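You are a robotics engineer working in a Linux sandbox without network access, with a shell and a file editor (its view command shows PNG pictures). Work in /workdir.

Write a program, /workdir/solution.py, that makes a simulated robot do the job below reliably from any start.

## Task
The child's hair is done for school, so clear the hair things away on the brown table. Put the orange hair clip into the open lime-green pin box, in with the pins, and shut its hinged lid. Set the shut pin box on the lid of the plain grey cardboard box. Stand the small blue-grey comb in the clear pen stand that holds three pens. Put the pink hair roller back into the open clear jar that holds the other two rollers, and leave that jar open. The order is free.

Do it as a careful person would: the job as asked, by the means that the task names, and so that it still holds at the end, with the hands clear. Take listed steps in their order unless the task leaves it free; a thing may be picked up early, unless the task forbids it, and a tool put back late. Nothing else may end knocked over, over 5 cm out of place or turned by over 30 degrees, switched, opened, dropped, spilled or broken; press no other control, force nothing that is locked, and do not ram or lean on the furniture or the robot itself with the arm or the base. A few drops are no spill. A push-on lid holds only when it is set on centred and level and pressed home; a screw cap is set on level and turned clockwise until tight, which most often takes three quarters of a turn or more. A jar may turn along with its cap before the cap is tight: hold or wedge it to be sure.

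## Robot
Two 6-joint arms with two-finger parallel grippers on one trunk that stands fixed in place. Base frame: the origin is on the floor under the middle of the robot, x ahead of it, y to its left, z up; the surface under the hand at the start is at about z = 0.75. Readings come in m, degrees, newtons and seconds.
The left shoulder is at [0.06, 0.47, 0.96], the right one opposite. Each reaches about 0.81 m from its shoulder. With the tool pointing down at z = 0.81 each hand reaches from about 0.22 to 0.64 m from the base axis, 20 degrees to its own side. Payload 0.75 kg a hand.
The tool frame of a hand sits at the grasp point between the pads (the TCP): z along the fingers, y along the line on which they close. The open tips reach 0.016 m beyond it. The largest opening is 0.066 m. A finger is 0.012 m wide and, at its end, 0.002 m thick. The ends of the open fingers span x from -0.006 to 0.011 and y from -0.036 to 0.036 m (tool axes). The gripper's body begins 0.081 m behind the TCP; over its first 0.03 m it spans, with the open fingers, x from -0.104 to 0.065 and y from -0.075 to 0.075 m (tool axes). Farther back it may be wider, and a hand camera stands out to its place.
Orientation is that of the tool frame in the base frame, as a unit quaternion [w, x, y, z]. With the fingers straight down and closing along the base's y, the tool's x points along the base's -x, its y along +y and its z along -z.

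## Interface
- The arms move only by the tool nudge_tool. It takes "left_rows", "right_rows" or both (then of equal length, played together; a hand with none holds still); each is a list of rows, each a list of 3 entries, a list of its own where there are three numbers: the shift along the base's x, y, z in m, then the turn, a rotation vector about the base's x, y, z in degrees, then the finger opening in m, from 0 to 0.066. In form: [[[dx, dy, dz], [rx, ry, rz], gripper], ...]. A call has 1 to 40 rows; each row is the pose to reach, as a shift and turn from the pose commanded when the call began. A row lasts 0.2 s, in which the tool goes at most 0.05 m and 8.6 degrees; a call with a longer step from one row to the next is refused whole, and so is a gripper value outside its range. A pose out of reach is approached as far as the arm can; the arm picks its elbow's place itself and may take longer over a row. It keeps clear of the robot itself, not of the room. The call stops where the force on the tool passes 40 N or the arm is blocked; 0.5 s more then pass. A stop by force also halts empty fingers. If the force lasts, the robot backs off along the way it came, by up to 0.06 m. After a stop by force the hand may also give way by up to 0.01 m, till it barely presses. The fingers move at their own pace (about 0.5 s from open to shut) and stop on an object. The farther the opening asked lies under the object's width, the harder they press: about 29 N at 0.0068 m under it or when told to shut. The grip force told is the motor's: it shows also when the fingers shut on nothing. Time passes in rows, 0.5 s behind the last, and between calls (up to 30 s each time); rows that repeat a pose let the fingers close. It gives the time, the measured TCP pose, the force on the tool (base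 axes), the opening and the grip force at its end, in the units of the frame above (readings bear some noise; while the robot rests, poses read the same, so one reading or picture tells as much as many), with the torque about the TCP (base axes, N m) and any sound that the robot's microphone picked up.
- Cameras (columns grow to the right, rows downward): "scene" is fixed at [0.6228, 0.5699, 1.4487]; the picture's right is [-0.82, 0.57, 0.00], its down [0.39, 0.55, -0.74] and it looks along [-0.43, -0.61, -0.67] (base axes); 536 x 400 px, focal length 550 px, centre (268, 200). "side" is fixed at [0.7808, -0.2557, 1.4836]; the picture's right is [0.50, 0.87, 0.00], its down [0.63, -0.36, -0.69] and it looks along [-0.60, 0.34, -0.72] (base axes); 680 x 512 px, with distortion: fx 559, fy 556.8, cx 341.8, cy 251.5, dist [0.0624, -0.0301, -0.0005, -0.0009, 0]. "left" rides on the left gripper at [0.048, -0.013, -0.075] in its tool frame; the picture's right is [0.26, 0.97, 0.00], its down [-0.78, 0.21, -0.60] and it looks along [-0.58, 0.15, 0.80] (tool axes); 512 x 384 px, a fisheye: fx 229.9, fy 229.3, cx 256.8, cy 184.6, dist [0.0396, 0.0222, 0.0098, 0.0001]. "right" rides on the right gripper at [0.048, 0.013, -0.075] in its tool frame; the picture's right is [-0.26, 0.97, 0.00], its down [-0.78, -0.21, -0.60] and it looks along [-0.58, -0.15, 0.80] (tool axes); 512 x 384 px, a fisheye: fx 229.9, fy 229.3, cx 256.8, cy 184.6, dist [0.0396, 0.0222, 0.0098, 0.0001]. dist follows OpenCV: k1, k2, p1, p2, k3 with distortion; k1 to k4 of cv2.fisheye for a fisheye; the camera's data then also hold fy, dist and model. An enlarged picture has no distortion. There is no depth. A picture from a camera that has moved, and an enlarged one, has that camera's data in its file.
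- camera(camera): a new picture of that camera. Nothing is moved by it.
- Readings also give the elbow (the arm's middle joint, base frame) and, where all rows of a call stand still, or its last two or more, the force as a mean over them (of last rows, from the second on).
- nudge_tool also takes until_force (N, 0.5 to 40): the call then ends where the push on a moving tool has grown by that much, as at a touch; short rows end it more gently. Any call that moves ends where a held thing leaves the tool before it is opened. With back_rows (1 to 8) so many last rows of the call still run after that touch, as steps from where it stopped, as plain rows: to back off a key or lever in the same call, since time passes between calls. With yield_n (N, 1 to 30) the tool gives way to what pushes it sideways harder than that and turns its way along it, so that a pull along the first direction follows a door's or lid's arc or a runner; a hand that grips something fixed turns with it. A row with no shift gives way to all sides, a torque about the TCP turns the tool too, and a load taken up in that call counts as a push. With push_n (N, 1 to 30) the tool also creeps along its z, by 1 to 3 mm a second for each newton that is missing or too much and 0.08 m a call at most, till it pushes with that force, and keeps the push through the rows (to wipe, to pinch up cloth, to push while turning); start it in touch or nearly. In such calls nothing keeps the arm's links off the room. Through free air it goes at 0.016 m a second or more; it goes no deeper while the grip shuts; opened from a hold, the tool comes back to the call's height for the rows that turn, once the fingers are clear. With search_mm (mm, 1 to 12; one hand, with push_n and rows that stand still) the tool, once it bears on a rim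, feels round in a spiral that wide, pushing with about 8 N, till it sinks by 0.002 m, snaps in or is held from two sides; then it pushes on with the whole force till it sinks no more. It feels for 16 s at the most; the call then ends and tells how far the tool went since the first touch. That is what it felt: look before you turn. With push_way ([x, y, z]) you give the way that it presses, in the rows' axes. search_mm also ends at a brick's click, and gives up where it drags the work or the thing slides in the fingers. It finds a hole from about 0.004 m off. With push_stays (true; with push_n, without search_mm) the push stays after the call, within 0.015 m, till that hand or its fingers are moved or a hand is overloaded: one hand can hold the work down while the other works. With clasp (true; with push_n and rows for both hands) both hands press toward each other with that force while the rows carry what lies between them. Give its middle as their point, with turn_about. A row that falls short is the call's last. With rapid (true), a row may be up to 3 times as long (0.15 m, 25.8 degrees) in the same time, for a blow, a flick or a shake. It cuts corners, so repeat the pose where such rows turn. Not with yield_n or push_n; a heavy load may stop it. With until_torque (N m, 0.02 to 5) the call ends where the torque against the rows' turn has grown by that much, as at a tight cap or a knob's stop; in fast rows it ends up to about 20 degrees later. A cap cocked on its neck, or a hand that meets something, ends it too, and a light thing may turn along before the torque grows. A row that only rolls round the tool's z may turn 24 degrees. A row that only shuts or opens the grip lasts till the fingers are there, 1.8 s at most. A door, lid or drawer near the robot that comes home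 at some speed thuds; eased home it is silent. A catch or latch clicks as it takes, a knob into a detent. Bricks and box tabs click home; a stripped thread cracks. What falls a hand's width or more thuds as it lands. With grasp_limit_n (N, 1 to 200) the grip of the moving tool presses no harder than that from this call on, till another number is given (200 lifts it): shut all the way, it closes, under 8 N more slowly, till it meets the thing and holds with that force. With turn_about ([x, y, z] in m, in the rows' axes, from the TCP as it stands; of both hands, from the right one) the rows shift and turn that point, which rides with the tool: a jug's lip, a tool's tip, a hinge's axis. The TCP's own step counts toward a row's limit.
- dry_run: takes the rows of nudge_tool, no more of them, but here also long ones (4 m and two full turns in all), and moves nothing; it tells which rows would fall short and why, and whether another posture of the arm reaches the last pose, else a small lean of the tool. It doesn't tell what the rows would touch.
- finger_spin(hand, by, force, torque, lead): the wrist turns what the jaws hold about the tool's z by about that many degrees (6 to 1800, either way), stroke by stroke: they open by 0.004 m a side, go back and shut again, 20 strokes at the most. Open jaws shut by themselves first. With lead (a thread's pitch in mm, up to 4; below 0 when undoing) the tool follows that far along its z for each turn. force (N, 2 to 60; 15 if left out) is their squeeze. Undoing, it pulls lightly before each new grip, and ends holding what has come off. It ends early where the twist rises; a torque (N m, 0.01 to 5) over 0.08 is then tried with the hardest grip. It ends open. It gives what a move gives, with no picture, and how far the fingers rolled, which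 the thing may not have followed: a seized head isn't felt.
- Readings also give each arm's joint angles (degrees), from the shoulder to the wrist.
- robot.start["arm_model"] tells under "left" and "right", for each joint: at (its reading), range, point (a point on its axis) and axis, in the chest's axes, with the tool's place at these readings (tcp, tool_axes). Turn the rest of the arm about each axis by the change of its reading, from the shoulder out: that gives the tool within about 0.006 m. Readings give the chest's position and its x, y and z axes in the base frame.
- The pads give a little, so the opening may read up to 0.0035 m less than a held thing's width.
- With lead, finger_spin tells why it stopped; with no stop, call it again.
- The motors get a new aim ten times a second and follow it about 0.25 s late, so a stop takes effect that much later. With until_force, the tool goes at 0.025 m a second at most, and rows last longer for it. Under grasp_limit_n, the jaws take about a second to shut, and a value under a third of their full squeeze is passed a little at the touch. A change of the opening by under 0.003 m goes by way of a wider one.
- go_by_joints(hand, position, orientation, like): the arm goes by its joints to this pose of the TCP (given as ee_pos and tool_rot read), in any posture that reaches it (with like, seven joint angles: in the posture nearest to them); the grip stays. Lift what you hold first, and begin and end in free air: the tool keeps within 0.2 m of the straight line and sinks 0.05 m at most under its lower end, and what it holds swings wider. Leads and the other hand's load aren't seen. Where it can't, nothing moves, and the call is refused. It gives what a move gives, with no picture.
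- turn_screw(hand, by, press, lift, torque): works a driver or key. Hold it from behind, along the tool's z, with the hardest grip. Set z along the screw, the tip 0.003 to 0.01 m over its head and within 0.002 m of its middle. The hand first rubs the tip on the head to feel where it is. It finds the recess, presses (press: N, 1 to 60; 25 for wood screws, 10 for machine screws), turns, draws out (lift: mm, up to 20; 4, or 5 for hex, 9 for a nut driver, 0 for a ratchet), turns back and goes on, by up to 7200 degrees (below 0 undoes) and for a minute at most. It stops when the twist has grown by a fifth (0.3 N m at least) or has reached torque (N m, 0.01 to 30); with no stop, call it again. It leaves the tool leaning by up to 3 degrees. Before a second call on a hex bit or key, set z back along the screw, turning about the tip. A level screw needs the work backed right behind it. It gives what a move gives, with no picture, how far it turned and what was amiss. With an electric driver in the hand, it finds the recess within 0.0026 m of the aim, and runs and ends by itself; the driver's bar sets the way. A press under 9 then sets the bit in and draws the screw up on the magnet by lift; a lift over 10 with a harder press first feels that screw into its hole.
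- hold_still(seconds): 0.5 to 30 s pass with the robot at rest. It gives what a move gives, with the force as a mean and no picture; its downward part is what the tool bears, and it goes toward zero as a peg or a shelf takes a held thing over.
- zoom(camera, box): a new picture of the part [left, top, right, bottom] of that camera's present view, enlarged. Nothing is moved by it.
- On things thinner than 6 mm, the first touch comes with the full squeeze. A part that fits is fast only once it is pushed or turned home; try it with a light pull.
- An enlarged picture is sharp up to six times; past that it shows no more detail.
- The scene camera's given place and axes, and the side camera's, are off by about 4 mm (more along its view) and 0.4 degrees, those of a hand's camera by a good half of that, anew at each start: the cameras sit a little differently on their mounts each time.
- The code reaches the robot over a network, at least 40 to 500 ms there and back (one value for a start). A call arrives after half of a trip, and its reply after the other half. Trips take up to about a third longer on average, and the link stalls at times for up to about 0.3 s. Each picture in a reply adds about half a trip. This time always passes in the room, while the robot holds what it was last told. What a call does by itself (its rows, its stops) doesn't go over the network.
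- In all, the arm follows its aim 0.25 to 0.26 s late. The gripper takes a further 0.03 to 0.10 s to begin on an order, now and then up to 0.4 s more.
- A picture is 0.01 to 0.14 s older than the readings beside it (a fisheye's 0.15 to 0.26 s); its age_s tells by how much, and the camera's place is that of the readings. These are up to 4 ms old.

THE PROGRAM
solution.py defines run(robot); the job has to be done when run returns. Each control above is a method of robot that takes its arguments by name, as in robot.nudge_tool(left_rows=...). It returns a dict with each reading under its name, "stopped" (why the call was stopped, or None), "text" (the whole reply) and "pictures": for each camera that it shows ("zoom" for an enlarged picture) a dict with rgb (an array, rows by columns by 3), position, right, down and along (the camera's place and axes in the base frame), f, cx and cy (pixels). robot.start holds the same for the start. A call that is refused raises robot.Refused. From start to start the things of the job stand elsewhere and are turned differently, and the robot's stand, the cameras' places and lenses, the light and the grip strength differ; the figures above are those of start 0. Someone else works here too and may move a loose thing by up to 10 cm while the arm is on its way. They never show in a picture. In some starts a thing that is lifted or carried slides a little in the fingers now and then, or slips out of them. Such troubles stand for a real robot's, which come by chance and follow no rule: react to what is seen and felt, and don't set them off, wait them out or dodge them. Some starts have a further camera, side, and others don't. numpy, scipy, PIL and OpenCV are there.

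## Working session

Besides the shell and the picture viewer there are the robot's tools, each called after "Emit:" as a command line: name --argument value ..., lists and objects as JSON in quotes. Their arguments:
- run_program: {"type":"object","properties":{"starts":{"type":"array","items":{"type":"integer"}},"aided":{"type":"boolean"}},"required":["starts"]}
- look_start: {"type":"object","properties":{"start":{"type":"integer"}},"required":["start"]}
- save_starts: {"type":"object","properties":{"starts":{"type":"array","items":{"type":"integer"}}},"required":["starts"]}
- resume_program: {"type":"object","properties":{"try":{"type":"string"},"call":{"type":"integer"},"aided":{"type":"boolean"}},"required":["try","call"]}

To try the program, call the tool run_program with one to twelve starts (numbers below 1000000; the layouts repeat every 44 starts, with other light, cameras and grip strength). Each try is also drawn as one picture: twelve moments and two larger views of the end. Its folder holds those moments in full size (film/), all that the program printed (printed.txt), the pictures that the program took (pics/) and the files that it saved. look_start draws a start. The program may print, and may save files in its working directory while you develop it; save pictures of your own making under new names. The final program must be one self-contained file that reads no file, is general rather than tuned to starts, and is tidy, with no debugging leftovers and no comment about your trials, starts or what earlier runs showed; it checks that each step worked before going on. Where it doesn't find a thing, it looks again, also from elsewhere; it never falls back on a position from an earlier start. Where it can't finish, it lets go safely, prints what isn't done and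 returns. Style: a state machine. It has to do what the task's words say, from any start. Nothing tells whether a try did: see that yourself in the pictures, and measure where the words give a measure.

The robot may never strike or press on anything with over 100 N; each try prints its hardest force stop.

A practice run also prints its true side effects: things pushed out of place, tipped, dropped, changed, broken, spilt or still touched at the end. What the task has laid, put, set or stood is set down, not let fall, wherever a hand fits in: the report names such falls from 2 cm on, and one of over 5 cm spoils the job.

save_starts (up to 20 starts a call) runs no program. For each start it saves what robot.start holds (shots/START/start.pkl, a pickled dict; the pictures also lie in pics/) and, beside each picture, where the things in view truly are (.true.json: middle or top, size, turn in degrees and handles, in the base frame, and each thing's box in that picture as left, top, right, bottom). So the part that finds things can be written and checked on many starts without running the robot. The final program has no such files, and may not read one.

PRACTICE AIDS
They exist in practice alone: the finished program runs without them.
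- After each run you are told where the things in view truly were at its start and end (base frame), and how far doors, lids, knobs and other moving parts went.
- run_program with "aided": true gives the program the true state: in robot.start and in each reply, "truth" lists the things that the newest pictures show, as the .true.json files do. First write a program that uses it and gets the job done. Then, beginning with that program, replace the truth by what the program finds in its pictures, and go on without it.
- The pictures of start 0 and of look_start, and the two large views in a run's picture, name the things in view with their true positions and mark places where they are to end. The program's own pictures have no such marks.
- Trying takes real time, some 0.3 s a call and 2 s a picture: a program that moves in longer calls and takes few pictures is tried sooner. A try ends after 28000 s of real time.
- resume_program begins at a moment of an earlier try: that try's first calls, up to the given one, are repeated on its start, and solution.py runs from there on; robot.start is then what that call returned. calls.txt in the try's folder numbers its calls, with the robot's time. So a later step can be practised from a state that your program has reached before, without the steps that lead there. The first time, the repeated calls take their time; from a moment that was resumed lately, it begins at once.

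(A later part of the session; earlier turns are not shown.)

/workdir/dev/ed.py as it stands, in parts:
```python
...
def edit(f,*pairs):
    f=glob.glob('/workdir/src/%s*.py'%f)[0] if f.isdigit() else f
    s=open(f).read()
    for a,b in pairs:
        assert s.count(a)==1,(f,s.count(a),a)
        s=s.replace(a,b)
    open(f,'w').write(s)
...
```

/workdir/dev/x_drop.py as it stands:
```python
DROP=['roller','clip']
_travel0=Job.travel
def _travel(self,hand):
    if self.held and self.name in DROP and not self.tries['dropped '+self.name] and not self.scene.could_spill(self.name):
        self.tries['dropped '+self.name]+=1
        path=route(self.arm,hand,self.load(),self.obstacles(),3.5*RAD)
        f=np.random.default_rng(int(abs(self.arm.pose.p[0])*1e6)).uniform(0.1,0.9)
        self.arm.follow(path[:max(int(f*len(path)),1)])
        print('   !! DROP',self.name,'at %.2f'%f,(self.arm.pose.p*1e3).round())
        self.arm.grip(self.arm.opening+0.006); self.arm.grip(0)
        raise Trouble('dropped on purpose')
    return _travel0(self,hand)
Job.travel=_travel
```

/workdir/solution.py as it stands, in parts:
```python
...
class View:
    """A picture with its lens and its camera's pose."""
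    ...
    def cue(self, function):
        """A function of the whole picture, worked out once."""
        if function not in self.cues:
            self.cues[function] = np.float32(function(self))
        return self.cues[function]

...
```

```bash
cd /workdir/dev; cat vw.py; echo ------; cat s12.py; echo -----; cat cb.py; ls ../runs | tail -40
```

```text
from lg import *
import glob
def run_views(run):
    path=glob.glob('/workdir/runs/%s/log.pkl'%(run if '_' in str(run) else '%03d_*'%int(run)))[0]
    st,V=views(path)
    for v in V:
        v.hidden=np.unpackbits(v.info['hidden'])[:v.hidden.size].reshape(v.hidden.shape)
        v.things={k:Sighting(Pose(*p),a,1) for k,(p,a) in v.info['things'].items()}; v.tool=Pose(*v.info['tool'])
        v.held=v.info['held'] and v.tool@Pose(*v.info['held']).inv()
    return {v.info['n']:v for v in V}
def over(w,v,name,S,col):
    sh=SHAPES['ring' if name=='roller' and col!=(255,255,0) and upright(S.pose) else name]
    parts=[S.pose.apply(p) for p in sh.parts(S.angle)]; A=np.vstack(parts)
    a,b,t,_=edge_probes(v,sh,parts); dots(w,(A[a]+t*(A[b]-A[a]))[::2],col)
def show(v,size=None,X=None,px=384,marks=True):
    w=v.at(v.pose); w.rgb=v.rgb.copy()
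    if size: w=crop(v,v.tool.p+v.tool.R[:,2]*0.02 if X is None else X,size,px)
    if marks:
        for k,S in v.things.items():
            if v.held is not None and k==v.info['name']: over(w,v,k,S._replace(pose=v.held),(255,255,0))
            else: over(w,v,k,S,(0,255,255))
    return w.rgb
if __name__=='__main__':
    V=run_views(sys.argv[1]); ims=[];lab=[]
    for a in sys.argv[2:]:
        a=a.split(':'); v=V[int(a[0])]; X=None
        if len(a)>2 and a[2] in v.things: X=v.things[a[2]].pose.apply(SHAPES[a[2]].points).mean(0)
        ims.append(show(v,float(a[1]) if len(a)>1 and a[1] else None,X,marks=a[-1]!='raw')); lab.append(a[0])
    sheet(ims,3 if ims[0].shape[1]>400 else 4,'../v/a.png',lab)
------
from s6 import *
for d in sorted(sum([glob.glob('/workdir/runs/'+a) for a in sys.argv[1].split()],[])):
    run=d.split('/')[-1]; W,T=survey(run); S=Scene(); out=''; [S.table.add(v) for v in W]
    for n in ('pin box','grey box','jar','stand'): S.things[n]=Sighting(standing(*T[NAMES[n]]['centre'][:2]),0,1)
    for n,form in (('comb','comb'),('clip','clip'),('roller','ring'),('roller','lying roller')):
        c=T[NAMES[n]]['centre'][:2]
        G=[g for g in candidates(W,SHAPES[form],10,*EVERYWHERE) if S._vacant(n,g.pose) and norm(g.pose.p[:2]-c)>0.08][:4]
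        if form=='lying roller': G=[g._replace(pose=g.pose@ON_ITS_SIDE) for g in G]
        f=best_of([S.refit(n,W,g,1.5) for g in G]); out+=' | %s %.2f %s'%(form,f.quality,(f.pose.p[:2]*1e3).round().astype(int))
    print(run,out,flush=True)
-----
from vw import *
import os
if not os.path.exists('/tmp/clipviews.pkl'):
    D=[]
    for d in sorted(glob.glob('/workdir/runs/03[123]_*')):
        run=d.split('/')[-1]; V=run_views(run)
        for n,v in sorted(V.items()):
            if v.info.get('name')=='clip' and 'clip' in v.things and norm(v.tool.p-v.things['clip'].pose.p)<0.15 or (v.info.get('name')=='clip' and v.held is not None):
                v.relative(); D.append((run,n,v))
    pickle.dump(D,open('/tmp/clipviews.pkl','wb'))
D=pickle.load(open('/tmp/clipviews.pkl','rb'))
def c0(view): return orangeness(view)
def c1(view):
    light, rg, gb = view.cue(View.tones)
    return 2.5 * np.clip(np.minimum(gb + 0.4 * np.clip(light, -0.3, 0.6), 2 * (rg + 0.3)), 0, 0.4)
def c2(view):
    r,g,b=view.relative().transpose(2,0,1); return 2*r-g-b
def c3(view):
    r,g,b=view.relative().transpose(2,0,1); return orangeness(view)+0.5*(2*r-g-b)
def c4(view):
    light, rg, gb = view.cue(View.tones); L=np.clip(light, -0.3, 0.6)
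    return 2.5 * np.clip(np.minimum(gb + 0.4 * L, rg + 0.1+0.5*np.maximum(L,0)), 0, 0.4)
def c5(view):
    light, rg, gb = view.cue(View.tones); L=np.clip(light, -0.3, 0.6)
    return 3 * np.clip(np.minimum(gb + 0.5 * L-0.03, rg + 0.05+0.6*np.maximum(L,0)), 0, 0.5)
def c6(view):
    light, rg, gb = view.cue(View.tones); L=np.clip(light, -0.3, 0.6)
    return 2 * np.clip(gb +1.5*rg + 0.8*L, -0.1, 0.8)
def c7(view):
    light, rg, gb = view.cue(View.tones); L=np.clip(light, -0.3, 0.6)
    return 3 * np.clip(np.minimum(gb + 0.5 * L-0.03, 0.5*(gb +1.5*rg + 1.2*L)), 0, 0.5)
def c8(view):
    r,g,b=view.relative().transpose(2,0,1); return 0.5*c1(view)+0.8*(2*r-g-b)
def c9(view):
    r,g,b=view.relative().transpose(2,0,1); return 0.5*orangeness(view)+(2*r-g-b)
def c10(view):
    r,g,b=view.relative().transpose(2,0,1); return 1.5*(2*r-g-b)/(0.5+r/2)
def c11(view):
    r,g,b=view.relative().transpose(2,0,1); return 1.5*(1.7*r-0.7*g-b)/(0.5+r/2)
def c12(view):
    r,g,b=view.relative().transpose(2,0,1); return 0.5*orangeness(view)+(2*r-g-b)/(0.5+r/2)
def c13(view):
    r,g,b=view.relative().transpose(2,0,1); return (2.2*r-g-b)
def c14(view):
    r,g,b=view.relative().transpose(2,0,1); return c1(view)+0.5*(2*r-g-b)
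def c15(view):
    r,g,b=view.relative().transpose(2,0,1); return 1.5*orangeness(view)+0.6*(2.3*r-g-b)
def c16(view):
    r,g,b=view.relative().transpose(2,0,1); return 1*orangeness(view)+0.8*(2.4*r-g-b)
def c17(view):
    r,g,b=view.relative().transpose(2,0,1); return 0.7*orangeness(view)+1*(2*r-0.5*g-1.1*b)
if __name__=='__main__':
  for cn in sys.argv[1:]:
    sh=copy.copy(SHAPES['clip']); sh.cue=globals()[cn]
    Q=[];Z=[];R=[];base={};HQ=[]
    for run,n,v in D:
        if v.held is None:
            if not upright(v.things['clip'].pose) or v.things['clip'].pose.p[2]>0.7515: continue
            s=fit([v],sh,v.things['clip'].pose,on_table(0.003,4*RAD)); Q.append((s.quality,run[-7:],n)); last=v.things['clip'].pose; base.pop(run,None); lv=v
        else:
            if run not in base:
                g=lv.tool.inv()@last
                if norm(lv.tool.p-last.p)>0.02: g=v.tool.inv()@v.held
                else:
                    t=lv.tool@g; g=lv.tool.inv()@fit([lv],sh,t,pivoting(t,lv.tool,[0.002,0.0004,0.002],[1,4,1])).pose
                base[run]=g
            t=v.tool@base[run]; M=pivoting(t,v.tool,[0.002,0.0004,0.002],[1,4,1])
            st,a,b=(fit([v],sh,t,M*k) for k in (0.15,1,3)); s=best_of([a,b])
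            Z.append(((v.tool.inv()@s.pose).p-base[run].p)*1e3); R.append(s.quality/st.quality); HQ.append(s.quality)
    Q.sort(); Z=np.array(Z); R=np.array(R)
    print(cn,len(Q),'q pct',np.percentile([q[0] for q in Q],[0,10,25,50]).round(2),[(round(float(q[0]),2),)+q[1:] for q in Q[:3]])
    print('   held',len(Z),'q',np.percentile(HQ,[0,10,50]).round(2),'mean',Z.mean(0).round(1),'rms',np.sqrt((Z**2).mean(0)).round(1),'slid',(R>1.3).sum(),'ratio',np.percentile(R,[50,75,90]).round(2),flush=True)
031_start24
031_start3
031_start30
031_start38
032_start10
032_start18
032_start22
032_start35
032_start38
032_start6
032_start7
032_start8
033_start10
033_start11
033_start12
033_start15
033_start16
033_start21
033_start22
033_start23
034_start25
034_start26
034_start28
034_start29
034_start31
034_start32
034_start34
034_start36
035_start15
035_start23
035_start37
035_start39
035_start40
035_start41
035_start42
035_start43
036_start12
036_start28
036_start37
036_start42
```

```bash
cd /workdir/dev; cat > /tmp/e.py <<'EOF'
import sys; sys.path.insert(0,'/workdir/dev')
from ed import *
edit('40',("""    light, rg, gb = view.cue(View.tones)
    return 0.5 * light + 4 * np.clip(np.min([-gb, rg + 0.25, gb + 0.6], 0), -0.1, 0.25)
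""","""    \"\"\"Pale pink only: a deep or dark pink doesn't count.\"\"\"
    light, rg, gb = view.cue(View.tones)
    return 0.5 * light + 4 * np.clip(np.min([0.5 * light, 0.05 - gb, gb + 0.45, 0.1 - rg, 2 * (rg + 0.35)], 0), 0, 0.25)
"""))
EOF
python3 /tmp/e.py; sed -i "s/^DROP=.*/DROP=['roller','comb']/" x_drop.py; python3 build.py x_trace.py x_drop.py rec.py; grep -n "def pinkness" -A5 ../solution.py; cat ../src/10_base.py ../src/30_arm.py
```

```text
715:def pinkness(view):
716-    """Pale pink only: a deep or dark pink doesn't count."""
717-    light, rg, gb = view.cue(View.tones)
718-    return 0.5 * light + 4 * np.clip(np.min([0.5 * light, 0.05 - gb, gb + 0.45, 0.1 - rg, 2 * (rg + 0.35)], 0), 0, 0.25)
719-
720-
import copy
import itertools
from collections import Counter, namedtuple

import cv2
import numpy as np
from scipy.ndimage import binary_fill_holes, gaussian_filter1d, minimum_filter1d
from scipy.spatial import cKDTree
from scipy.spatial.transform import Rotation

TABLE = 0.75
UP = np.array([0.0, 0.0, 1.0])
DOWNWARD = np.diag([-1.0, 1.0, -1.0])
RAD = np.pi / 180


class Trouble(Exception):
    """A step did not work out; the state machine decides what to try next."""


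# ---------------------------------------------------------------- geometry

def turn(axis, angle):
    """Rotation matrices about coordinate axis 0, 1 or 2, for any array of angles."""
    angle = np.asarray(angle, float)
    i, j = (axis + 1) % 3, (axis + 2) % 3
    R = np.zeros(angle.shape + (3, 3))
    R[..., axis, axis] = 1
    R[..., i, i] = R[..., j, j] = np.cos(angle)
    R[..., j, i] = np.sin(angle)
    R[..., i, j] = -R[..., j, i]
    return R


def from_rotvec(v):
    return Rotation.from_rotvec(v).as_matrix()


def to_rotvec(R):
    return Rotation.from_matrix(R).as_rotvec()


def wrap(angle):
    return (angle + np.pi) % (2 * np.pi) - np.pi


def norm(v):
    return np.linalg.norm(v, axis=-1)


def unit(v):
    return v / (norm(v)[..., None] + 1e-12)


def blur(image, sigma):
    return cv2.GaussianBlur(image, (0, 0), sigma)


def grid(*axes):
    """Every combination of the given values, one a row."""
    return np.stack(np.meshgrid(*axes, indexing="ij"), -1).reshape(-1, len(axes)).astype(float)


class Pose:
    """A rigid transform, or an array of them."""

    def __init__(self, p=(0, 0, 0), R=np.eye(3)):
        p, R = np.asarray(p, float), np.asarray(R, float)
        shape = np.broadcast_shapes(p.shape[:-1], R.shape[:-2])
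        self.p, self.R = np.broadcast_to(p, shape + (3,)), np.broadcast_to(R, shape + (3, 3))

    def __matmul__(self, other):
        return Pose(self.p + (self.R @ other.p[..., None])[..., 0], self.R @ other.R)

    def __getitem__(self, index):
        return Pose(self.p[index], self.R[index])

    def __len__(self):
        return len(self.p)

    def inv(self):
        R = self.R.swapaxes(-1, -2)
        return Pose(-(R @ self.p[..., None])[..., 0], R)

    def apply(self, points):
        return points @ self.R.swapaxes(-1, -2) + self.p[..., None, :]

    def shifted(self, by):
        return Pose(self.p + by, self.R)

    def nudged(self, step):
        """Shifted by step[:3] and turned about its own origin by the rotation vector step[3:]."""
        return Pose(self.p + step[..., :3], from_rotvec(step[..., 3:]) @ self.R)

    def step_to(self, other):
        return np.concatenate([other.p - self.p, to_rotvec(other.R @ self.R.swapaxes(-1, -2))], -1)

    @property
    def yaw(self):
        return np.arctan2(self.R[..., 1, 0], self.R[..., 0, 0])


def standing(x, y, yaw=0.0, z=TABLE):
    return Pose(np.stack(np.broadcast_arrays(x, y, z), -1), turn(2, yaw))


def upright(pose):
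    return abs(pose.R[2, 2]) > 0.7


def kalman(x, P, H, innovation, noise):
    gain = P @ H.T @ np.linalg.inv(H @ P @ H.T + noise)
    P = P - gain @ H @ P
    return x + gain @ innovation, (P + P.T) / 2


# ---------------------------------------------------------------- arms

# A hand's frame has the tool's axes and its origin midway between the fingertips.
TIPS = Pose([0.003, 0, 0.016])
FULLY_OPEN, FIRST_TOUCH, SQUEEZE = 0.066, 2, 20
# An upward force that is more than the joints' friction reads while the hand sinks.
BEARING = 9

# A finger by distance from its tip: half its width, and its inner and outer face beyond half the opening.
FINGER = np.array([[0.0, 0.0052, 0.0, 0.0023], [0.01, 0.0083, 0.0007, 0.007], [0.03, 0.0145, 0.002, 0.0165],
                   [0.05, 0.0205, 0.003, 0.025], [0.062, 0.026, 0.003, 0.027], [0.1, 0.026, 0.003, 0.027]])
TIP_OUTLINE = np.array([[0.0109, 0.0166, -0.03], [0.0052, 0.0023, 0], [0.0052, 0, 0], [-0.0045, 0, 0],
                        [-0.0147, 0.0027, -0.03]])


# In an arm with a straighter elbow than this, friction alone reads as a large force while shoulder and elbow turn
# against each other.
STRETCHED = 48 * RAD


def bent(q, least):
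    """Joint positions drawn in towards the shoulder until the elbow is bent by at least so much."""
    return q + np.maximum(least - q[..., 2:3], 0) * [0, -0.43, 1, 0, -0.57, 0]


def unstretched(path):
    """The path, continued until the arm is no longer stretched: up by the shoulder, then down by the elbow."""
    last, lack = path[-1], STRETCHED - path[-1, 2]
    if lack <= 0:
        return path
    lifted = last + [0, -0.43 * lack - 0.01, -0.005, 0, 0.43 * lack, 0]
    return np.vstack([path, np.linspace(last, lifted, 5)[1:], np.linspace(lifted, bent(last, STRETCHED), 6)[1:]])


def strain(q):
    """The cost of a stretched arm."""
    return 3 * np.clip((STRETCHED + 8 * RAD - q[..., 2]) / (20 * RAD), 0, None) ** 2


class Arm:
    """One arm: its kinematics, what its joints' friction does, and how far its readings are off."""

    def __init__(self, robot, name):
        self.robot, self.name = robot, name
        model = robot.start["arm_model"][name]
        point = np.array(model["point"])
        self.shoulder = point[1] + robot.start["chest position"]
        upper = point[3] - point[1]
        self.lengths = norm(upper), norm(point[5] - point[3]), norm(np.array(model["tcp"]) - point[5])
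        self.crook = np.arctan2(norm(upper[:2]), upper[2]) - model["at"][1] * RAD
        low, high = np.array(model["range"])[[0, 1, 3, 4, 5, 6]].T
        self.low = np.maximum(low + 4, [-180, -180, 29, -180, 12, -180]) * RAD
        self.high = (high - [4, 2.5, 25, 4, 4, 4]) * RAD
        self.clicked = False
        self.read(robot.start)
        self.asked = min(self.opening, FULLY_OPEN)
        self.mount = (self.reading @ TIPS).inv() @ View(robot.start["pictures"][name]).pose

        # Friction: a joint's aim leads it the way it last moved, and must cross a dead band to turn it round.
        self.band = np.array([0.13, 1.3, 0.38, 0.13, 0.2, 0.15]) * RAD
        self._assume_rest(np.array([0, 0.6, 0, 0, 0, 0]))

        # Joint offsets (6), the map's frame against the base (6), the camera's mount (6), sag (2).
        self.errors = np.zeros(20)
        self.error_cov = np.diag(np.r_[[3 * RAD] * 6, [0.006] * 3, [0.4 * RAD] * 3,
                                       [0.0025] * 3, [0.25 * RAD] * 3, [1.5 * RAD] * 2] ** 2)
        tcp = self._slopes(lambda e: self.true_pose(self.q, e))[:3] * (np.arange(20) < 6)
        self.errors, self.error_cov = kalman(self.errors, self.error_cov, tcp, np.zeros(3), 0.006 ** 2 * np.eye(3))

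    def read(self, reply):
        w, x, y, z = reply[self.name + "_tool_rot"]
        self.reading = Pose(reply[self.name + "_ee_pos"], Rotation.from_quat([x, y, z, w]).as_matrix())
        self.q = self.inverse(self.reading)
        self.opening, self.push = reply[self.name + "_opening"], reply[self.name + "_wrist_force"][2]
        self.clicked = self.clicked or "click" in str(reply.get("heard"))

    # Kinematics of the TCP, in the robot's own frame.

    def _links(self, q):
        swing = turn(2, q[..., 0])
        upper, fore = swing @ turn(1, q[..., 1] + self.crook), swing @ turn(1, q[..., 1] + q[..., 2])
        return upper, fore, fore @ turn(2, q[..., 3]) @ turn(1, q[..., 4]) @ turn(2, q[..., 5])

    def forward(self, q):
        links = self._links(q)
        return Pose(self.shoulder + sum(n * M[..., 2] for n, M in zip(self.lengths, links)), links[2])

    def skeleton(self, q):
        """Shoulder, elbow, wrist and TCP."""
        steps = [n * M[..., 2] for n, M in zip(self.lengths, self._links(q))]
        return self.shoulder + np.cumsum(np.stack([0 * steps[0]] + steps, -2), -2)

    def inverse(self, pose):
        a, b, c = self.lengths
        wrist = pose.p - c * pose.R[..., 2] - self.shoulder
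        bend = np.arccos(np.clip((norm(wrist) ** 2 - a * a - b * b) / (2 * a * b), -1, 1))
        lean = np.arctan2(norm(wrist[..., :2]), wrist[..., 2]) - np.arctan2(b * np.sin(bend), a + b * np.cos(bend))
        swing = np.arctan2(wrist[..., 1], wrist[..., 0])
        W = (turn(2, swing) @ turn(1, lean + bend)).swapaxes(-1, -2) @ pose.R
        return np.stack([swing, lean - self.crook, bend + self.crook, np.arctan2(W[..., 1, 2], W[..., 0, 2]),
                         np.arccos(np.clip(W[..., 2, 2], -1, 1)), np.arctan2(W[..., 2, 1], -W[..., 2, 0])], -1)

    def slack(self, q):
        """How far the joints are from their limits, a straight elbow and a straight wrist; below 0 is out."""
        return np.minimum(q - self.low, self.high - q).min(-1)

    # The hand's true pose, in the map's frame.

    def _load(self, q):
        """Gravity's pull on each joint, about 1 in a middling posture."""
        upper, fore = np.sin(q[..., 1] + self.crook), np.sin(q[..., 1] + q[..., 2])
        return np.stack(np.broadcast_arrays(0, upper + 0.6 * fore, fore, 0, 0, 0), -1)

    def _offsets(self, q, errors):
        return errors[:6] + (self._load(q) - 1) * np.r_[0, errors[18:], 0, 0, 0]

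    @staticmethod
    def _map_frame(errors):
        middle = Pose([0.45, 0, TABLE])
        return middle.nudged(errors[6:12]) @ middle.inv()

    def true_pose(self, q, errors=None):
        errors = self.errors if errors is None else errors
        return self._map_frame(errors) @ self.forward(q + self._offsets(q, errors)) @ TIPS

    def joints_for(self, pose):
        q = self.inverse(self._map_frame(self.errors).inv() @ pose @ TIPS.inv())
        return q - self._offsets(q, self.errors)

    def raised(self, q, rise, slant=0):
        """Joint positions on the hand's way up, at first on a slant, as nearly as the joints allow."""
        heights = np.linspace(0, rise, 2 + int(rise / 0.014))[:, None]
        path = self.joints_for(self.true_pose(q).shifted(heights * UP + np.minimum(heights, 0.05) * slant))
        path = bent(np.where(np.abs(path - q).max(0) < 1.2, path, q), min(q[2] - 0.5 * RAD, STRETCHED))
        return np.clip(path, np.minimum(self.low, q), np.maximum(self.high, q))

    @property
    def pose(self):
        return self.true_pose(self.q)

    def lens_pose(self, errors=None):
        """The camera's pose in the hand's frame."""
        return self.mount.nudged((self.errors if errors is None else errors)[12:18])

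    def _camera(self, errors):
        return self.true_pose(self.q, errors) @ self.lens_pose(errors)

    def _slopes(self, pose_of):
        here = pose_of(self.errors)
        return np.array([here.step_to(pose_of(self.errors + e)) for e in 1e-5 * np.eye(20)]).T / 1e-5

    def hide_in(self, view):
        """Marks what this arm covers in a fixed camera's picture."""
        joints, cube = self.skeleton(self.q), grid(*[[-1, 1]] * 3)
        for a, b in zip(joints[:2], joints[1:]):
            view.hide(np.vstack([a + 0.05 * cube, b + 0.05 * cube]))
        view.hide(self.pose.apply(np.vstack([cube * [0.085, 0.075, 0.05] + [-0.03, 0, -0.15],
                                             cube * [0.015, 0.045, 0.005], cube * 0.04 + [0, 0, -0.22]])))

    def hide_fingers(self, view):
        """Marks what the fingers and their rail cover in this hand's own picture."""
        own = view.at(self.lens_pose())
        back, half, inner, outer = np.array([np.interp(np.arange(0, 0.1, 0.005), FINGER[:, 0], c) for c in FINGER.T])
        for side in (-1, 1):
            own.hide(np.vstack([np.stack([s * (x + 0.0004), side * (self.opening / 2 + y), 0.0004 - back], -1)
                                for s in (-1, 1) for x, y in ((half, inner), (0.003 + 0.55 * half, outer))]))
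        rows, columns = np.indices(view.hidden.shape)
        view.hidden[(rows > 0.8 * len(rows)) | (np.hypot(columns - view.c[0], rows - view.c[1]) > 1.1 * view.f[0])] = 1

    def find_fingertips(self, views):
        """Learns how the camera sits on its mount from the outline of the fully open fingers."""
        red, _, blue = np.mean([v.rgb for v in views], 0, dtype=np.float32).transpose(2, 0, 1)
        backdrop = blur(np.minimum(red + 1.5 * np.abs(red - blue), 190), 0.7)
        own, shift = views[0].at(self.lens_pose()), np.zeros(3)
        for span, count in ((0.007, 19), (0.001, 7), (0.0003, 7)):
            shifts = shift + grid(*[np.linspace(-span, span, count)] * 3)
            contrast = 0
            for side, (start, points) in itertools.product((1, -1), ((0, 16), (2, 6), (3, 16))):
                ends = (TIP_OUTLINE[start:start + 2] + [0, FULLY_OPEN / 2, 0]) * [1, side, 1]
                px = np.float32(own.project(np.linspace(*ends, points + 2)[1:-1] - shifts[:, None]))
                out = np.float32(side * unit(px[:, -1:] - px[:, :1])[..., ::-1] * [-1, 1])
                outside, inside = (cv2.remap(backdrop, px + s * out, None, cv2.INTER_LINEAR) for s in (1, -1))
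                contrast = contrast + (outside - inside).sum(1)
            shift = shifts[contrast.argmax()]
        H = self._slopes(lambda e: self.lens_pose(e).inv())[:3]
        self.errors, self.error_cov = kalman(self.errors, self.error_cov, H, -shift @ own.pose.R,
                                             0.0004 ** 2 * np.eye(3))

    def locate(self, view, table):
        """Finds the true pose of this hand's picture on the map and learns the arm's errors from it."""
        self.reading = view.pose @ (TIPS @ self.mount).inv()
        self.q = self.inverse(self.reading)
        self.hide_fingers(view)
        H, before = self._slopes(self._camera), self.errors
        found = table.locate(view.at(self._camera(before)), H @ self.error_cov @ H.T)
        if found:
            noise = found[1] + np.diag([0.0002 ** 2] * 3 + [(0.06 * RAD) ** 2] * 3)
            for _ in range(2):
                H = self._slopes(self._camera)
                miss = self._camera(self.errors).step_to(found[0]) + H @ (self.errors - before)
                self.errors, cov = kalman(before, self.error_cov, H, miss, noise)
            self.error_cov = cov
        view.pose = self._camera(self.errors)
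        return found is not None

    # Moving.

    def _without_droop(self, q):
        return q - self._load(q) * np.array([0, 1.2, 0.4, 0, 0, 0]) * RAD

    def _assume_rest(self, way):
        self.way, self.lead = way, way * self.band
        self.aim = self.forward(self._without_droop(self.q) + self.lead)

    def _send(self, aims, **options):
        """Plays the joints' aims as rows, in as many calls as that takes; gives why it stopped, if it did."""
        poses = self.forward(np.array(aims))
        index = 0
        while index < len(poses):
            rows, last = [], np.zeros(6)
            while index < len(poses) and len(rows) < 36 and norm(last[3:]) < 110 * RAD:
                step = self.aim.step_to(poses[index])
                parts = int(max(norm(step[:3] - last[:3]) / 0.048, norm(step[3:] - last[3:]) / (8.2 * RAD))) + 1
                rows += list(np.linspace(last, step, parts + 1)[1:])
                last, index = step, index + 1
            rows = [[r[:3].tolist(), (r[3:] / RAD).tolist(), self.asked] for r in rows]
            reply = self.robot.nudge_tool(**{self.name + "_rows": rows}, **options)
            self.read(reply)
            self.aim = poses[index - 1]
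            if reply["stopped"]:
                return reply["stopped"]
        return None

    def follow(self, path, touching=False, retries=4):
        """Runs through joint positions, with the aims leading by as much as friction holds the joints back."""
        start = self.q
        way, last, aims = self.way, start, []
        for q in path:
            moves = np.abs(q - last) > 0.05 * RAD
            way, last = np.where(moves, np.sign(q - last), way), np.where(moves, q, last)
            aims.append(self._without_droop(q) + self.lead + (way - self.way) * self.band)
        stopped = self._send(aims)
        travel = np.abs(self.q - start)
        self.error_cov[range(6), range(6)] += (0.12 * RAD) ** 2 * np.minimum(travel / (15 * RAD), 3)
        self.error_cov[range(6, 9), range(6, 9)] += 0.0004 ** 2 * min(travel.max() / (15 * RAD), 3)
        if stopped:
            self._assume_rest(np.zeros(6))
            if "force" in stopped and self.q[2] < STRETCHED + 4 * RAD and retries and not touching:
                return self.follow(path[norm(path - self.q).argmin():], retries=retries - 1)
            raise Trouble(f"the {self.name} arm stopped: {stopped}")
        self.way, self.lead = way, aims[-1] - self._without_droop(path[-1] if touching else self.q)

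    def line_to(self, goal, speed=0.012):
        """The joint positions along a straight line; speed is in metres a row."""
        step = self.pose.step_to(goal)
        count = int(max(norm(step[:3]) / speed, norm(step[3:]) / (5 * RAD))) + 1
        return self.joints_for(self.pose.nudged(np.linspace(0, 1, count + 1)[1:, None] * step))

    def move(self, goal, speed=0.012, within=None, touching=False):
        """Goes straight to the goal; with within, corrects until it is that near, height counting half."""
        path = self.line_to(goal, speed)
        if self.slack(path).min() < min(-2 * RAD, self.slack(self.q) - RAD):
            raise Trouble(f"the {self.name} arm can't reach along that line")
        self.follow(path, touching)
        for _ in range(4 if within else 0):
            if norm((goal.p - self.pose.p) * [1, 1, 0.5]) < within:
                break
            self.follow(self.line_to(goal, 0.002))

    def grip(self, opening, force=SQUEEZE):
        """Sets the fingers and waits for them; gives the opening that they reach."""
        self.asked = float(np.clip(opening, 0, FULLY_OPEN))
        rows = [[[0, 0, 0], [0, 0, 0], self.asked]] * 3
        for _ in range(2):
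            reply = self.robot.nudge_tool(**{self.name + "_rows": rows}, grasp_limit_n=force)
            self.read(reply)
            if not reply["stopped"]:
                break
            self._assume_rest(np.zeros(6))
        return self.opening

    def open(self):
        if self.asked < FULLY_OPEN:
            self.grip(FULLY_OPEN)

    def touch_down(self, start, farthest):
        """Sinks from the start in short moves until the hand or its load bears on something; tells whether it does."""
        bearing = max(self.push + 2.5, BEARING)
        for depth in np.arange(0.0025, farthest, 0.0025):
            self.move(start.shifted(-depth * UP), touching=True)
            if self.push > bearing:
                return True
        return False
```

Emit:
run_program --starts '[42,12,5]' --aided true

```text
start 42: the program ran to its end; ended at 939 s after 469 calls; force stops 0; side effects: none; picture: runs/037_start42/film.png
truly, at the start (base frame, m): orange hair clip middle [0.258, -0.165, 0.751], turned 51.0 degrees; pin box middle [0.425, -0.041, 0.76], turned 172.0 degrees; pin box lid middle [0.42, -0.081, 0.799], turned to 101.1 degrees (shut 0.0, open 115.0); gift box lid middle [0.54, 0.04, 0.811], turned -90.0 degrees; fine comb middle [0.251, 0.2, 0.751], turned -90.0 degrees; pen stand middle [0.42, 0.23, 0.788], turned -90.0 degrees; hair roller middle [0.227, -0.06, 0.78], turned -101.0 degrees; roller jar middle [0.4, 0.1, 0.794], turned -90.0 degrees; pen middle [0.413, 0.203, 0.811], turned -91.0 degrees; hair roller middle [0.392, 0.114, 0.784], turned -145.0 degrees; pen middle [0.413, 0.236, 0.812], turned -87.0 degrees; hair roller middle [0.415, 0.1, 0.784], turned -145.0 degrees; pen middle [0.43, 0.242, 0.808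], turned -89.0 degrees; orange hair clip jaw middle [0.26, -0.163, 0.758], turned to -0.0 degrees (shut 0.0, open 26.0); hair pin middle [0.428, -0.027, 0.755], turned 167.0 degrees; hair pin middle [0.425, -0.041, 0.755], turned 172.0 degrees
truly, at the end (base frame, m): orange hair clip middle [0.542, 0.038, 0.82], turned 133.0 degrees; pin box middle [0.542, 0.039, 0.823], turned -180.0 degrees; pin box lid middle [0.542, 0.04, 0.837], turned to -0.0 degrees (shut 0.0, open 115.0); gift box lid middle [0.54, 0.04, 0.811], turned -90.0 degrees; fine comb middle [0.405, 0.226, 0.801], turned -86.0 degrees; pen stand middle [0.42, 0.23, 0.788], turned -90.0 degrees; hair roller middle [0.392, 0.09, 0.784], turned -40.0 degrees; roller jar middle [0.4, 0.1, 0.794], turned -90.0 degrees; pen middle [0.414, 0.236, 0.813], turned -84.0 degrees; pen middle [0.43, 0.242, 0.808], turned -89.0 degrees; folded notice middle [0.523, 0.444, 0.765], its own corners [[0.44, 0.408, 0.75], [0.46, 0.392, 0.807], [0.561, 0.516, 0.807], [0.541, 0.533, 0.75]], 53% lying open; pen middle [0.413, 0.203, 0.811], turned -91.0 degrees; hair piece middle [0.51, -0.325, 0.753], its own corners [[0.491, -0.185, 0.753], [0.471, -0.425, 0.753], [0.543, -0.465, 0.753], [0.529, -0.185, 0.753]], 100% lying open; hairbrush middle [0.598, -0.358, 0.77], turned -90.0 degrees; charging plug middle [0.524, 0.245, 0.753], turned 141.0 degrees; phone middle [0.596, 0.353, 0.754], turned 141.0 degrees
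truly, parts that move: pin box lid turns from 0 (shut) to 115 (open) degrees: 101.1 at the start, 0 to 101.1 on the way, -0 at the end; orange hair clip jaw turns from 0 (shut) to 26 (open) degrees: -0 at the start, -0 to -0 on the way, -0 at the end; section clip jaw turns from 0 (shut) to 26 (open) degrees: -0 at the start, -0 to -0 on the way, -0 at the end

start 12: the program ran to its end; ended at 576 s after 267 calls; force stops 0; side effects: fine comb was dropped, not set down; picture: runs/037_start12/film.png
truly, at the start (base frame, m): orange hair clip middle [0.375, -0.285, 0.751], turned -152.0 degrees; pin box middle [0.432, -0.003, 0.76], turned 86.0 degrees; pin box lid middle [0.392, 0.0, 0.799], turned to 101.1 degrees (shut 0.0, open 115.0); gift box lid middle [0.54, 0.04, 0.811], turned -90.0 degrees; fine comb middle [0.251, 0.2, 0.751], turned -90.0 degrees; pen stand middle [0.42, 0.23, 0.788], turned -90.0 degrees; hair roller middle [0.292, 0.074, 0.78], turned -41.0 degrees; roller jar middle [0.4, 0.1, 0.794], turned -90.0 degrees; pen middle [0.413, 0.203, 0.811], turned -91.0 degrees; pen middle [0.413, 0.236, 0.812], turned -87.0 degrees; pen middle [0.43, 0.242, 0.808], turned -89.0 degrees; hair roller middle [0.392, 0.114, 0.784], turned -145.0 degrees; hair roller middle [0.415, 0.1, 0.784], turned -145.0 degrees; charging plug middle [0.524, 0.245, 0.753], turned 141.0 degrees; hair pin middle [0.418, -0.002, 0.755], turned 91.0 degrees; hair pin middle [0.432, -0.003, 0.755], turned 86.0 degrees
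truly, at the end (base frame, m): orange hair clip middle [0.375, -0.285, 0.751], turned -152.0 degrees; pin box middle [0.432, -0.002, 0.76], turned 85.0 degrees; pin box lid middle [0.392, 0.001, 0.799], turned to 101.2 degrees (shut 0.0, open 115.0); gift box lid middle [0.54, 0.04, 0.811], turned -90.0 degrees; fine comb middle [0.512, 0.207, 0.754], turned 26.0 degrees; pen stand middle [0.42, 0.23, 0.788], turned -90.0 degrees; hair roller middle [0.263, -0.269, 0.761], turned -162.0 degrees; roller jar middle [0.4, 0.1, 0.794], turned -90.0 degrees; orange hair clip jaw middle [0.373, -0.286, 0.758], turned to -0.0 degrees (shut 0.0, open 26.0); hair piece middle [0.51, -0.325, 0.753], its own corners [[0.491, -0.185, 0.753], [0.471, -0.425, 0.753], [0.543, -0.465, 0.753], [0.529, -0.185, 0.753]], 100% lying open; pen middle [0.413, 0.236, 0.812], turned -86.0 degrees; pen middle [0.43, 0.242, 0.808], turned -89.0 degrees; hair band crimp middle [0.575, -0.219, 0.753], turned -90.0 degrees; folded notice middle [0.523, 0.444, 0.765], its own corners [[0.44, 0.408, 0.75], [0.46, 0.392, 0.807], [0.561, 0.516, 0.807], [0.541, 0.533, 0.75]], 53% lying open; hair band middle [0.575, -0.202, 0.752]; hair pin middle [0.418, -0.001, 0.755], turned 90.0 degrees
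truly, parts that move: pin box lid turns from 0 (shut) to 115 (open) degrees: 101.1 at the start, 101.1 to 101.2 on the way, 101.2 at the end; orange hair clip jaw turns from 0 (shut) to 26 (open) degrees: -0 at the start, -0 to -0 on the way, -0 at the end; section clip jaw turns from 0 (shut) to 26 (open) degrees: -0 at the start, -0 to -0 on the way, -0 at the end

start 5: the program ran to its end; ended at 750 s after 393 calls; force stops 1, the hardest at 40 N; side effects: none; picture: runs/037_start5/film.png
truly, at the start (base frame, m): orange hair clip middle [0.265, -0.233, 0.751], turned -91.0 degrees; pin box middle [0.396, -0.111, 0.76], turned 78.0 degrees; pin box lid middle [0.358, -0.102, 0.799], turned to 101.1 degrees (shut 0.0, open 115.0); gift box lid middle [0.59, -0.01, 0.811], turned -90.0 degrees; fine comb middle [0.301, 0.15, 0.751], turned -90.0 degrees; pen stand middle [0.47, 0.18, 0.788], turned -90.0 degrees; hair roller middle [0.319, -0.142, 0.78], turned 129.0 degrees; roller jar middle [0.45, 0.05, 0.794], turned -90.0 degrees; pen middle [0.463, 0.153, 0.811], turned -91.0 degrees; pen middle [0.463, 0.186, 0.812], turned -87.0 degrees; hair roller middle [0.442, 0.063, 0.784], turned -145.0 degrees; pen middle [0.48, 0.192, 0.808], turned -89.0 degrees; hair roller middle [0.466, 0.05, 0.784], turned -145.0 degrees; orange hair clip jaw middle [0.265, -0.236, 0.758], turned to -0.0 degrees (shut 0.0, open 26.0); hair pin middle [0.383, -0.108, 0.755], turned 83.0 degrees; hair pin middle [0.397, -0.111, 0.755], turned 78.0 degrees
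truly, at the end (base frame, m): orange hair clip middle [0.595, -0.002, 0.82], turned -166.0 degrees; pin box middle [0.592, -0.008, 0.823], turned 60.0 degrees; pin box lid middle [0.592, -0.008, 0.837], turned to -0.0 degrees (shut 0.0, open 115.0); gift box lid middle [0.591, -0.01, 0.811], turned -90.0 degrees; fine comb middle [0.455, 0.17, 0.807], turned 90.0 degrees; pen stand middle [0.47, 0.18, 0.788], turned -90.0 degrees; hair roller middle [0.442, 0.038, 0.784], turned 21.0 degrees; roller jar middle [0.449, 0.051, 0.794], turned -89.0 degrees; hair piece middle [0.56, -0.375, 0.753], its own corners [[0.541, -0.235, 0.753], [0.521, -0.475, 0.753], [0.593, -0.515, 0.753], [0.579, -0.235, 0.753]], 100% lying open; pen middle [0.463, 0.186, 0.813], turned -86.0 degrees; folded notice middle [0.574, 0.393, 0.765], its own corners [[0.49, 0.358, 0.75], [0.51, 0.342, 0.807], [0.611, 0.466, 0.807], [0.591, 0.483, 0.75]], 53% lying open; pen middle [0.48, 0.192, 0.808], turned -89.0 degrees; pen middle [0.463, 0.153, 0.812], turned -91.0 degrees
truly, parts that move: pin box lid turns from 0 (shut) to 115 (open) degrees: 101.1 at the start, 0 to 101.1 on the way, -0 at the end; orange hair clip jaw turns from 0 (shut) to 26 (open) degrees: -0 at the start, -0 to -0 on the way, -0 at the end
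```

```bash
cd /workdir/dev; python3 rep.py 037_start12 | cut -c1-220 | head -80; echo; python3 rep.py 037_start5 | cut -c1-220 | head -80
```

```text
##### 037_start12
  roller>jar l5.6
      !! DROP roller at 0.39 [290. 70. 900.]
      ~~ 41 heard thud
      Trouble: dropped on purpose
      follow roller #63 LOST [0. 0.] 0.0° q0.49
  roller> l11.0
      hold #83 SLID 20.8 q -0.06 0.32 0.57 [2.3 0.2 3.2] 26.4°
      lowered #94 err [ 0.3 -1.8 -7.7] 0.4°
      follow roller #104 LOST [0. 0.] 0.0° q0.34
      Trouble: the roller is not where it was left
      follow roller #124 LOST [0. 0.] 0.0° q0.34
  comb>stand l3.3
      !! DROP comb at 0.83 [419. 246. 971.]
      Trouble: dropped on purpose
      follow comb #166 LOST [0. 0.] 0.0° q0.47
  roller> l16.0
      Trouble: there is no place to set the roller down
      Trouble: there is no place to set the roller down
      Trouble: there is no place to set the roller down
      Trouble: there is no place to set the roller down
      follow roller #227 LOST [0. 0.] 0.0° q0.34
  roller> r14.2
      hold #246 SLID 21.5 q 0.24 0.29 0.50 [ 1.5 -0.1 3.9] 32.8°
      lowered #257 err [-0.3 0.5 -8.4] 0.0°
      follow roller #267 LOST [0. 0.] 0.0° q0.34
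      Trouble: the roller is not where it was left
      Not done: put the roller into the jar
      Not done: stand the comb in the pen stand
      Not done: put the clip into the pin box
      Not done: shut the pin box
      Not done: set the pin box on the grey box
      real 419 s, cpu 93 s, calls 268 looks 132 139F 141 179 242

##### 037_start5
  roller> r8.7
      !! DROP roller at 0.68 [322. -26. 899.]
      ~~ 44 heard thud
      Trouble: dropped on purpose
      follow roller #66 LOST [0. 0.] 0.0° q0.37
  comb>stand l3.4
      !! DROP comb at 0.20 [270. 152. 872.]
      ~~ 84 heard thud
      Trouble: dropped on purpose
  comb>stand l3.4
      >> #110-111 fine comb [ 12. -50. 0.] yaw -90.0 -100.0 tilt 90
      >> #111-112 fine comb [ 6. -28. 0.] yaw -100.0 -104.0 tilt 90
      follow comb #113 LOST [0. 0.] 0.0° q0.59
      follow comb #114 [ 17.8 -78.3] -14.4° q0.51
  comb>stand l3.4
      !! stopped 129 stopped in row 3 (left hand): the force on the tool passed its limit at 40 e101
  clip>pin r2.9 | pin box>lid r0.4 | roller> r10.0 | roller> r9.0 | roller>jar l5.3 | pin box>grey r5.2
      !! stopped 330 stopped in row 6 (right hand): the held thing left the tool; the commanded e116
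      Trouble: the right arm stopped: stopped in row 6 (right hand): the held thing left the tool; the commanded pose is now the measured one
      pin box (401,-107) 77° q0.44 | grey box (594,-9) -0° q0.49 | jar (454,52) 0° q0.51 | stand (476,181) 0° q0.46
  pin box>grey r5.2
      real 547 s, cpu 107 s, calls 394 looks 220
```

View /workdir/runs/037_start12/film.png

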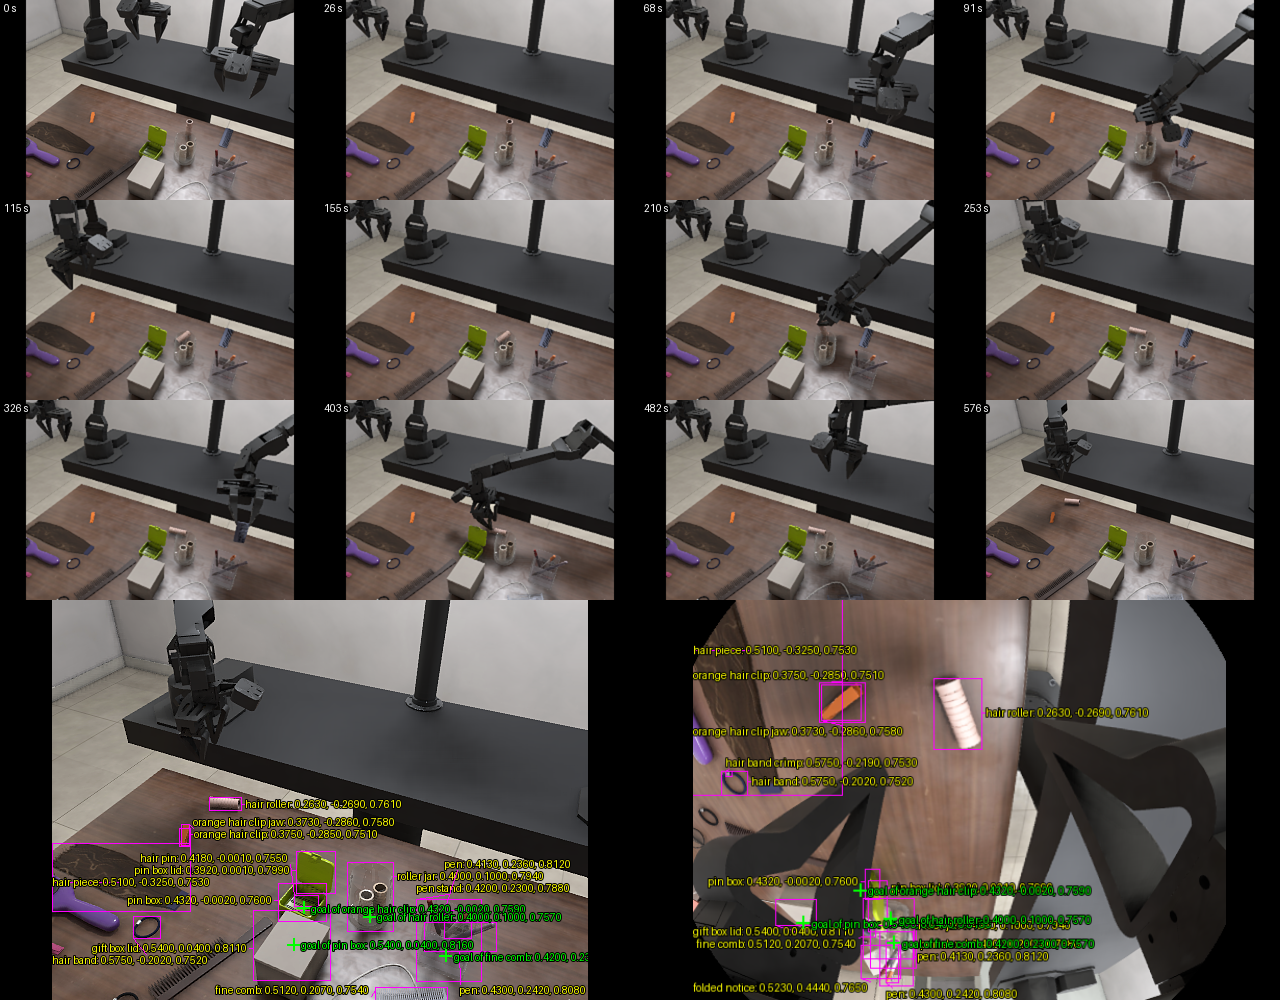

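```bash
cd /workdir/dev; cut -c1-200 ../runs/037_start12/printed.txt | tail -70; cat x_trace.py; cat calls.py
```

```text
# development only: traces the job
import time as _t
def _tr(cls,name,after):
    f=getattr(cls,name)
    def g(self,*a,**k):
        t0=_t.process_time(); r=f(self,*a,**k); after(self,r,_t.process_time()-t0,*a); return r
    g.__name__=name; setattr(cls,name,g)
def _pp(P): return (np.array(P.p),np.array(P.R))
def _hd(H): z=H.R[:,2]; return '(%.0f,%.0f,%.0f) tilt %.0f az %.0f cam %s'%(*((H.p-TABLE*UP)*1e3),np.arccos(-z[2])/RAD,np.arctan2(z[1],z[0])/RAD,'up' if H.R[2,0]>0 else 'dn')
JOB=[]; JOBSTATE=['']; VERBOSE=False
for _n in('survey','choose','pick','deliver','shut','verify','recover','set_down','finish'):
    def _mk(n,f):
        def g(self):
            JOB[:]=[self]; JOBSTATE[0]=n; _snap(self,n); print('==',n,self.name,'call',self.robot.n); note('state',name=n,thing=self.name,holder=self.holder)
            if n=='recover' and self.tries['trouble']>=STOP_AT: return None
            r=f(self)
            if n=='choose' and r!=self.finish:
                p=self.plan; print('  plan',self.step,self.name,'->',self.holder,p.arm.name,'%.1f'%p.cost,*([_hd(self.scene.pose(self.name)@p.grasp),'=>',_hd(p.place@p.grasp)] if p.grasp is not None else [_hd(p.place)]))
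            if n=='survey': print('  ',' | '.join('%s (%.0f,%.0f) %.0f° q%.2f'%(k,*v.pose.p[:2]*1e3,v.pose.yaw/RAD,v.quality) for k,v in self.scene.things.items())); note('scene',points=np.float32(self.scene.points()))
            return r
        g.__name__=n; return g
    setattr(Job,_n,_mk(_n,getattr(Job,_n)))
STOP_AT=7
def _look(self,v,dt):
    note('view',name='%s'%self.name,hand=self.arm.name,pose=_pp(v.pose),tool=_pp(self.arm.pose),ok=v.located,hidden=np.packbits(v.hidden),held=self.held and _pp(self.plan.grasp),n=self.robot.n,opening=self.arm.opening,
         things={k:(_pp(s.pose),s.angle) for k,s in self.scene.things.items()})
    if not v.located or max(MATCH)<0.52: print('  look',self.robot.n,v.located,'%.2f'%max(MATCH))
    if VERBOSE or (norm(JUMP[0][:3])>0.003 and self.tries['survey'] and self.name and JOBSTATE[0] in('pick','deliver','shut')): print('  jump #%d'%self.robot.n,JUMP[0][:3]*1e3,JUMP[0][3:]/RAD,'m%.2f'%max(MATCH),'elbow %.0f'%(self.arm.q[2]/RAD))
    MATCH.clear()
MATCH=[]; JUMP=[]
_al=Arm.locate
def _locate(self,view,table):
    q=self.inverse(view.pose @ (TIPS @ self.mount).inv()); b=self.true_pose(q); r=_al(self,view,table); d=b.step_to(self.pose); JUMP[:]=[d,b]; return r
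Arm.locate=_locate
_tr(TableMap,'_align',lambda s,r,dt,*a:MATCH.append(r[2]))
_tr(Job,'look',_look)
_ff=Scene.follow
def _follow(self,name,views):
    b=self.things[name]; r=_ff(self,name,views); s=self.things[name]; d=b.pose.step_to(s.pose)
    print('  follow',name,'#%d'%JOB[0].robot.n,'' if r else 'LOST',d[:2]*1e3,'%.1f° q%.2f'%(d[5]/RAD,s.quality),'lid %.1f'%(s.angle/RAD) if name=='pin box' else ''); return r
Scene.follow=_follow
_ch=Job.check_hold
def _check(self,view):
    look=self.held.look; SL.clear(); r=_ch(self,view)
    d=Pose().step_to(best_of(SL[1:]).pose@look.inv())
    print('  hold #%d'%self.robot.n,'' if r else 'SLID','%.1f'%(self.arm.opening*1e3),'q',*['%.2f'%s.quality for s in SL],d[:3]*1e3,'%.1f°'%(d[4]/RAD)); return r
SL=[]
_tr(Job,'sight_load',lambda s,r,dt,*a:SL.append(r))
_cf=Scene.confirm
def _confirm(self,name,view):
    b=self.things[name]; s=self.refit(name,[view],b); r=_cf(self,name,view); print('  confirm',name,r,(s.pose.p-b.pose.p)[:2]*1e3,'q%.2f'%s.quality); return r
Scene.confirm=_confirm
_tr(Scene,'is_stowed',lambda s,r,dt,n,v:print('  stowed',n,r,*([(s.pose(HOLDERS[n]).inv()@s.pose(n)).p*1e3,'q%.2f'%s.things[n].quality] if n in s.things and n in('clip','pin box') else [])))
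_tr(Arm,'touch_down',lambda s,r,dt,h,f:print('  touch #%d'%s.robot.n,r,'z %.1f'%((s.pose.p[2]-TABLE)*1e3),'F',s.push))
Job.check_hold=_check
_tr(Job,'lower',lambda s,r,dt,hand,rise,*a:print('  lowered #%d'%s.robot.n,'err',(s.arm.pose.p-hand.p)*1e3,'%.1f°'%(norm(s.arm.pose.step_to(hand)[3:])/RAD)))
_tr(Job,'plan_placing',lambda s,r,dt:print('  placing',s.holder,_hd(s.plan.place@s.plan.grasp),*(['rel',(s.scene.pose(s.holder).inv()@s.plan.place).p*1e3] if s.holder else []),'%.1fs'%dt))
_tr(Arm,'grip',lambda s,r,dt,o,*f:o==0 and not f and print('  grip #%d'%s.robot.n,'%.1f'%(r*1e3),'z %.1f'%((s.pose.p[2]-TABLE)*1e3)))
_tr(Scene,'study_jar',lambda s,r,dt,v:print('  rings',r,np.ravel([c.mean(0)[:2]*1e3 for c in np.split(s.contents['jar'],r)]) if r>=2 else ''))

import pickle as _p, os as _os
class _P(_p.Pickler):
    def persistent_id(s,o):
        if isinstance(o,type) and globals().get(o.__name__) is o and o.__name__ not in('Counter',): return o.__name__
        if JOB and o is JOB[0].robot: return 'robot'
        if isinstance(o,Shape): return 'shape:'+[k for k in SHAPES if SHAPES[k] is o][0]
        if JOB and o is JOB[0].scene.table and s.lean: return 'table'
class _U(_p.Unpickler):
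    def persistent_load(s,n): return s.given[n] if n in s.given else SHAPES[n[6:]] if n.startswith('shape:') else globals()[n]
def _dump(o,f,lean):
    with open(f,'wb') as h: p=_P(h); p.lean=lean; p.dump(o)
def _load(f,**given):
    u=_U(open(f,'rb')); u.given=given; return u.load()
def _snap(job,state):
    k=job.tries['survey']
    if not _os.path.exists('table%d.pkl'%k): _dump(job.scene.table,'table%d.pkl'%k,False)
    _dump((job,state,k),'snap%d_%s.pkl'%(job.robot.n,state),True)
RESUME=None
def restore(robot,run,call,state):
    import glob; d='/workdir/runs/'+run
    job,state,k=_load('%s/snap%d_%s.pkl'%(d,call,state),robot=robot,table=None); job.held=getattr(job,'held',None); job.scene.latched=getattr(job.scene,'latched','lid' in job.done); job.scene.table=_load('%s/table%d.pkl'%(d,k)); robot.n=call; JOB[:]=[job]
    return job
def drive(job,state,until=None):
    while state and job.tries['trouble']<2*MOST_TROUBLES:
        try: state=state()
        except (Trouble,job.robot.Refused) as t: print('Trouble:',t); state=job.recover
        if until and until(job,state): break
def true(robot,*names):
    return ' '.join('%s %s'%(t['name'],np.array(t['centre'])*1e3) for t in robot.truth or [] if t['name'] in names)
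import pickle,sys,glob,numpy as np
np.set_printoptions(suppress=True,precision=1,linewidth=220)
def calls(run):
    L=pickle.load(open(glob.glob('/workdir/runs/%s/log.pkl'%run)[0],'rb')); return [l for l in L if l[0]!='note']
if __name__=='__main__':
  C=calls(sys.argv[1])
  for i in eval(sys.argv[2]):
    n,k,r=C[i]
    for h in('left','right'):
        if h+'_rows' in k:
            rows=k[h+'_rows']; print(i,h[0],len(rows),'last',np.array(rows[-1][0])*1e3,np.array(rows[-1][1]),'p',np.array(r[h+'_ee_pos'])*1e3,'F',r[h+'_wrist_force'],'q',np.delete(np.array(r[h+'_joint angles']),2),'STOP' if r['stopped'] else '')
```

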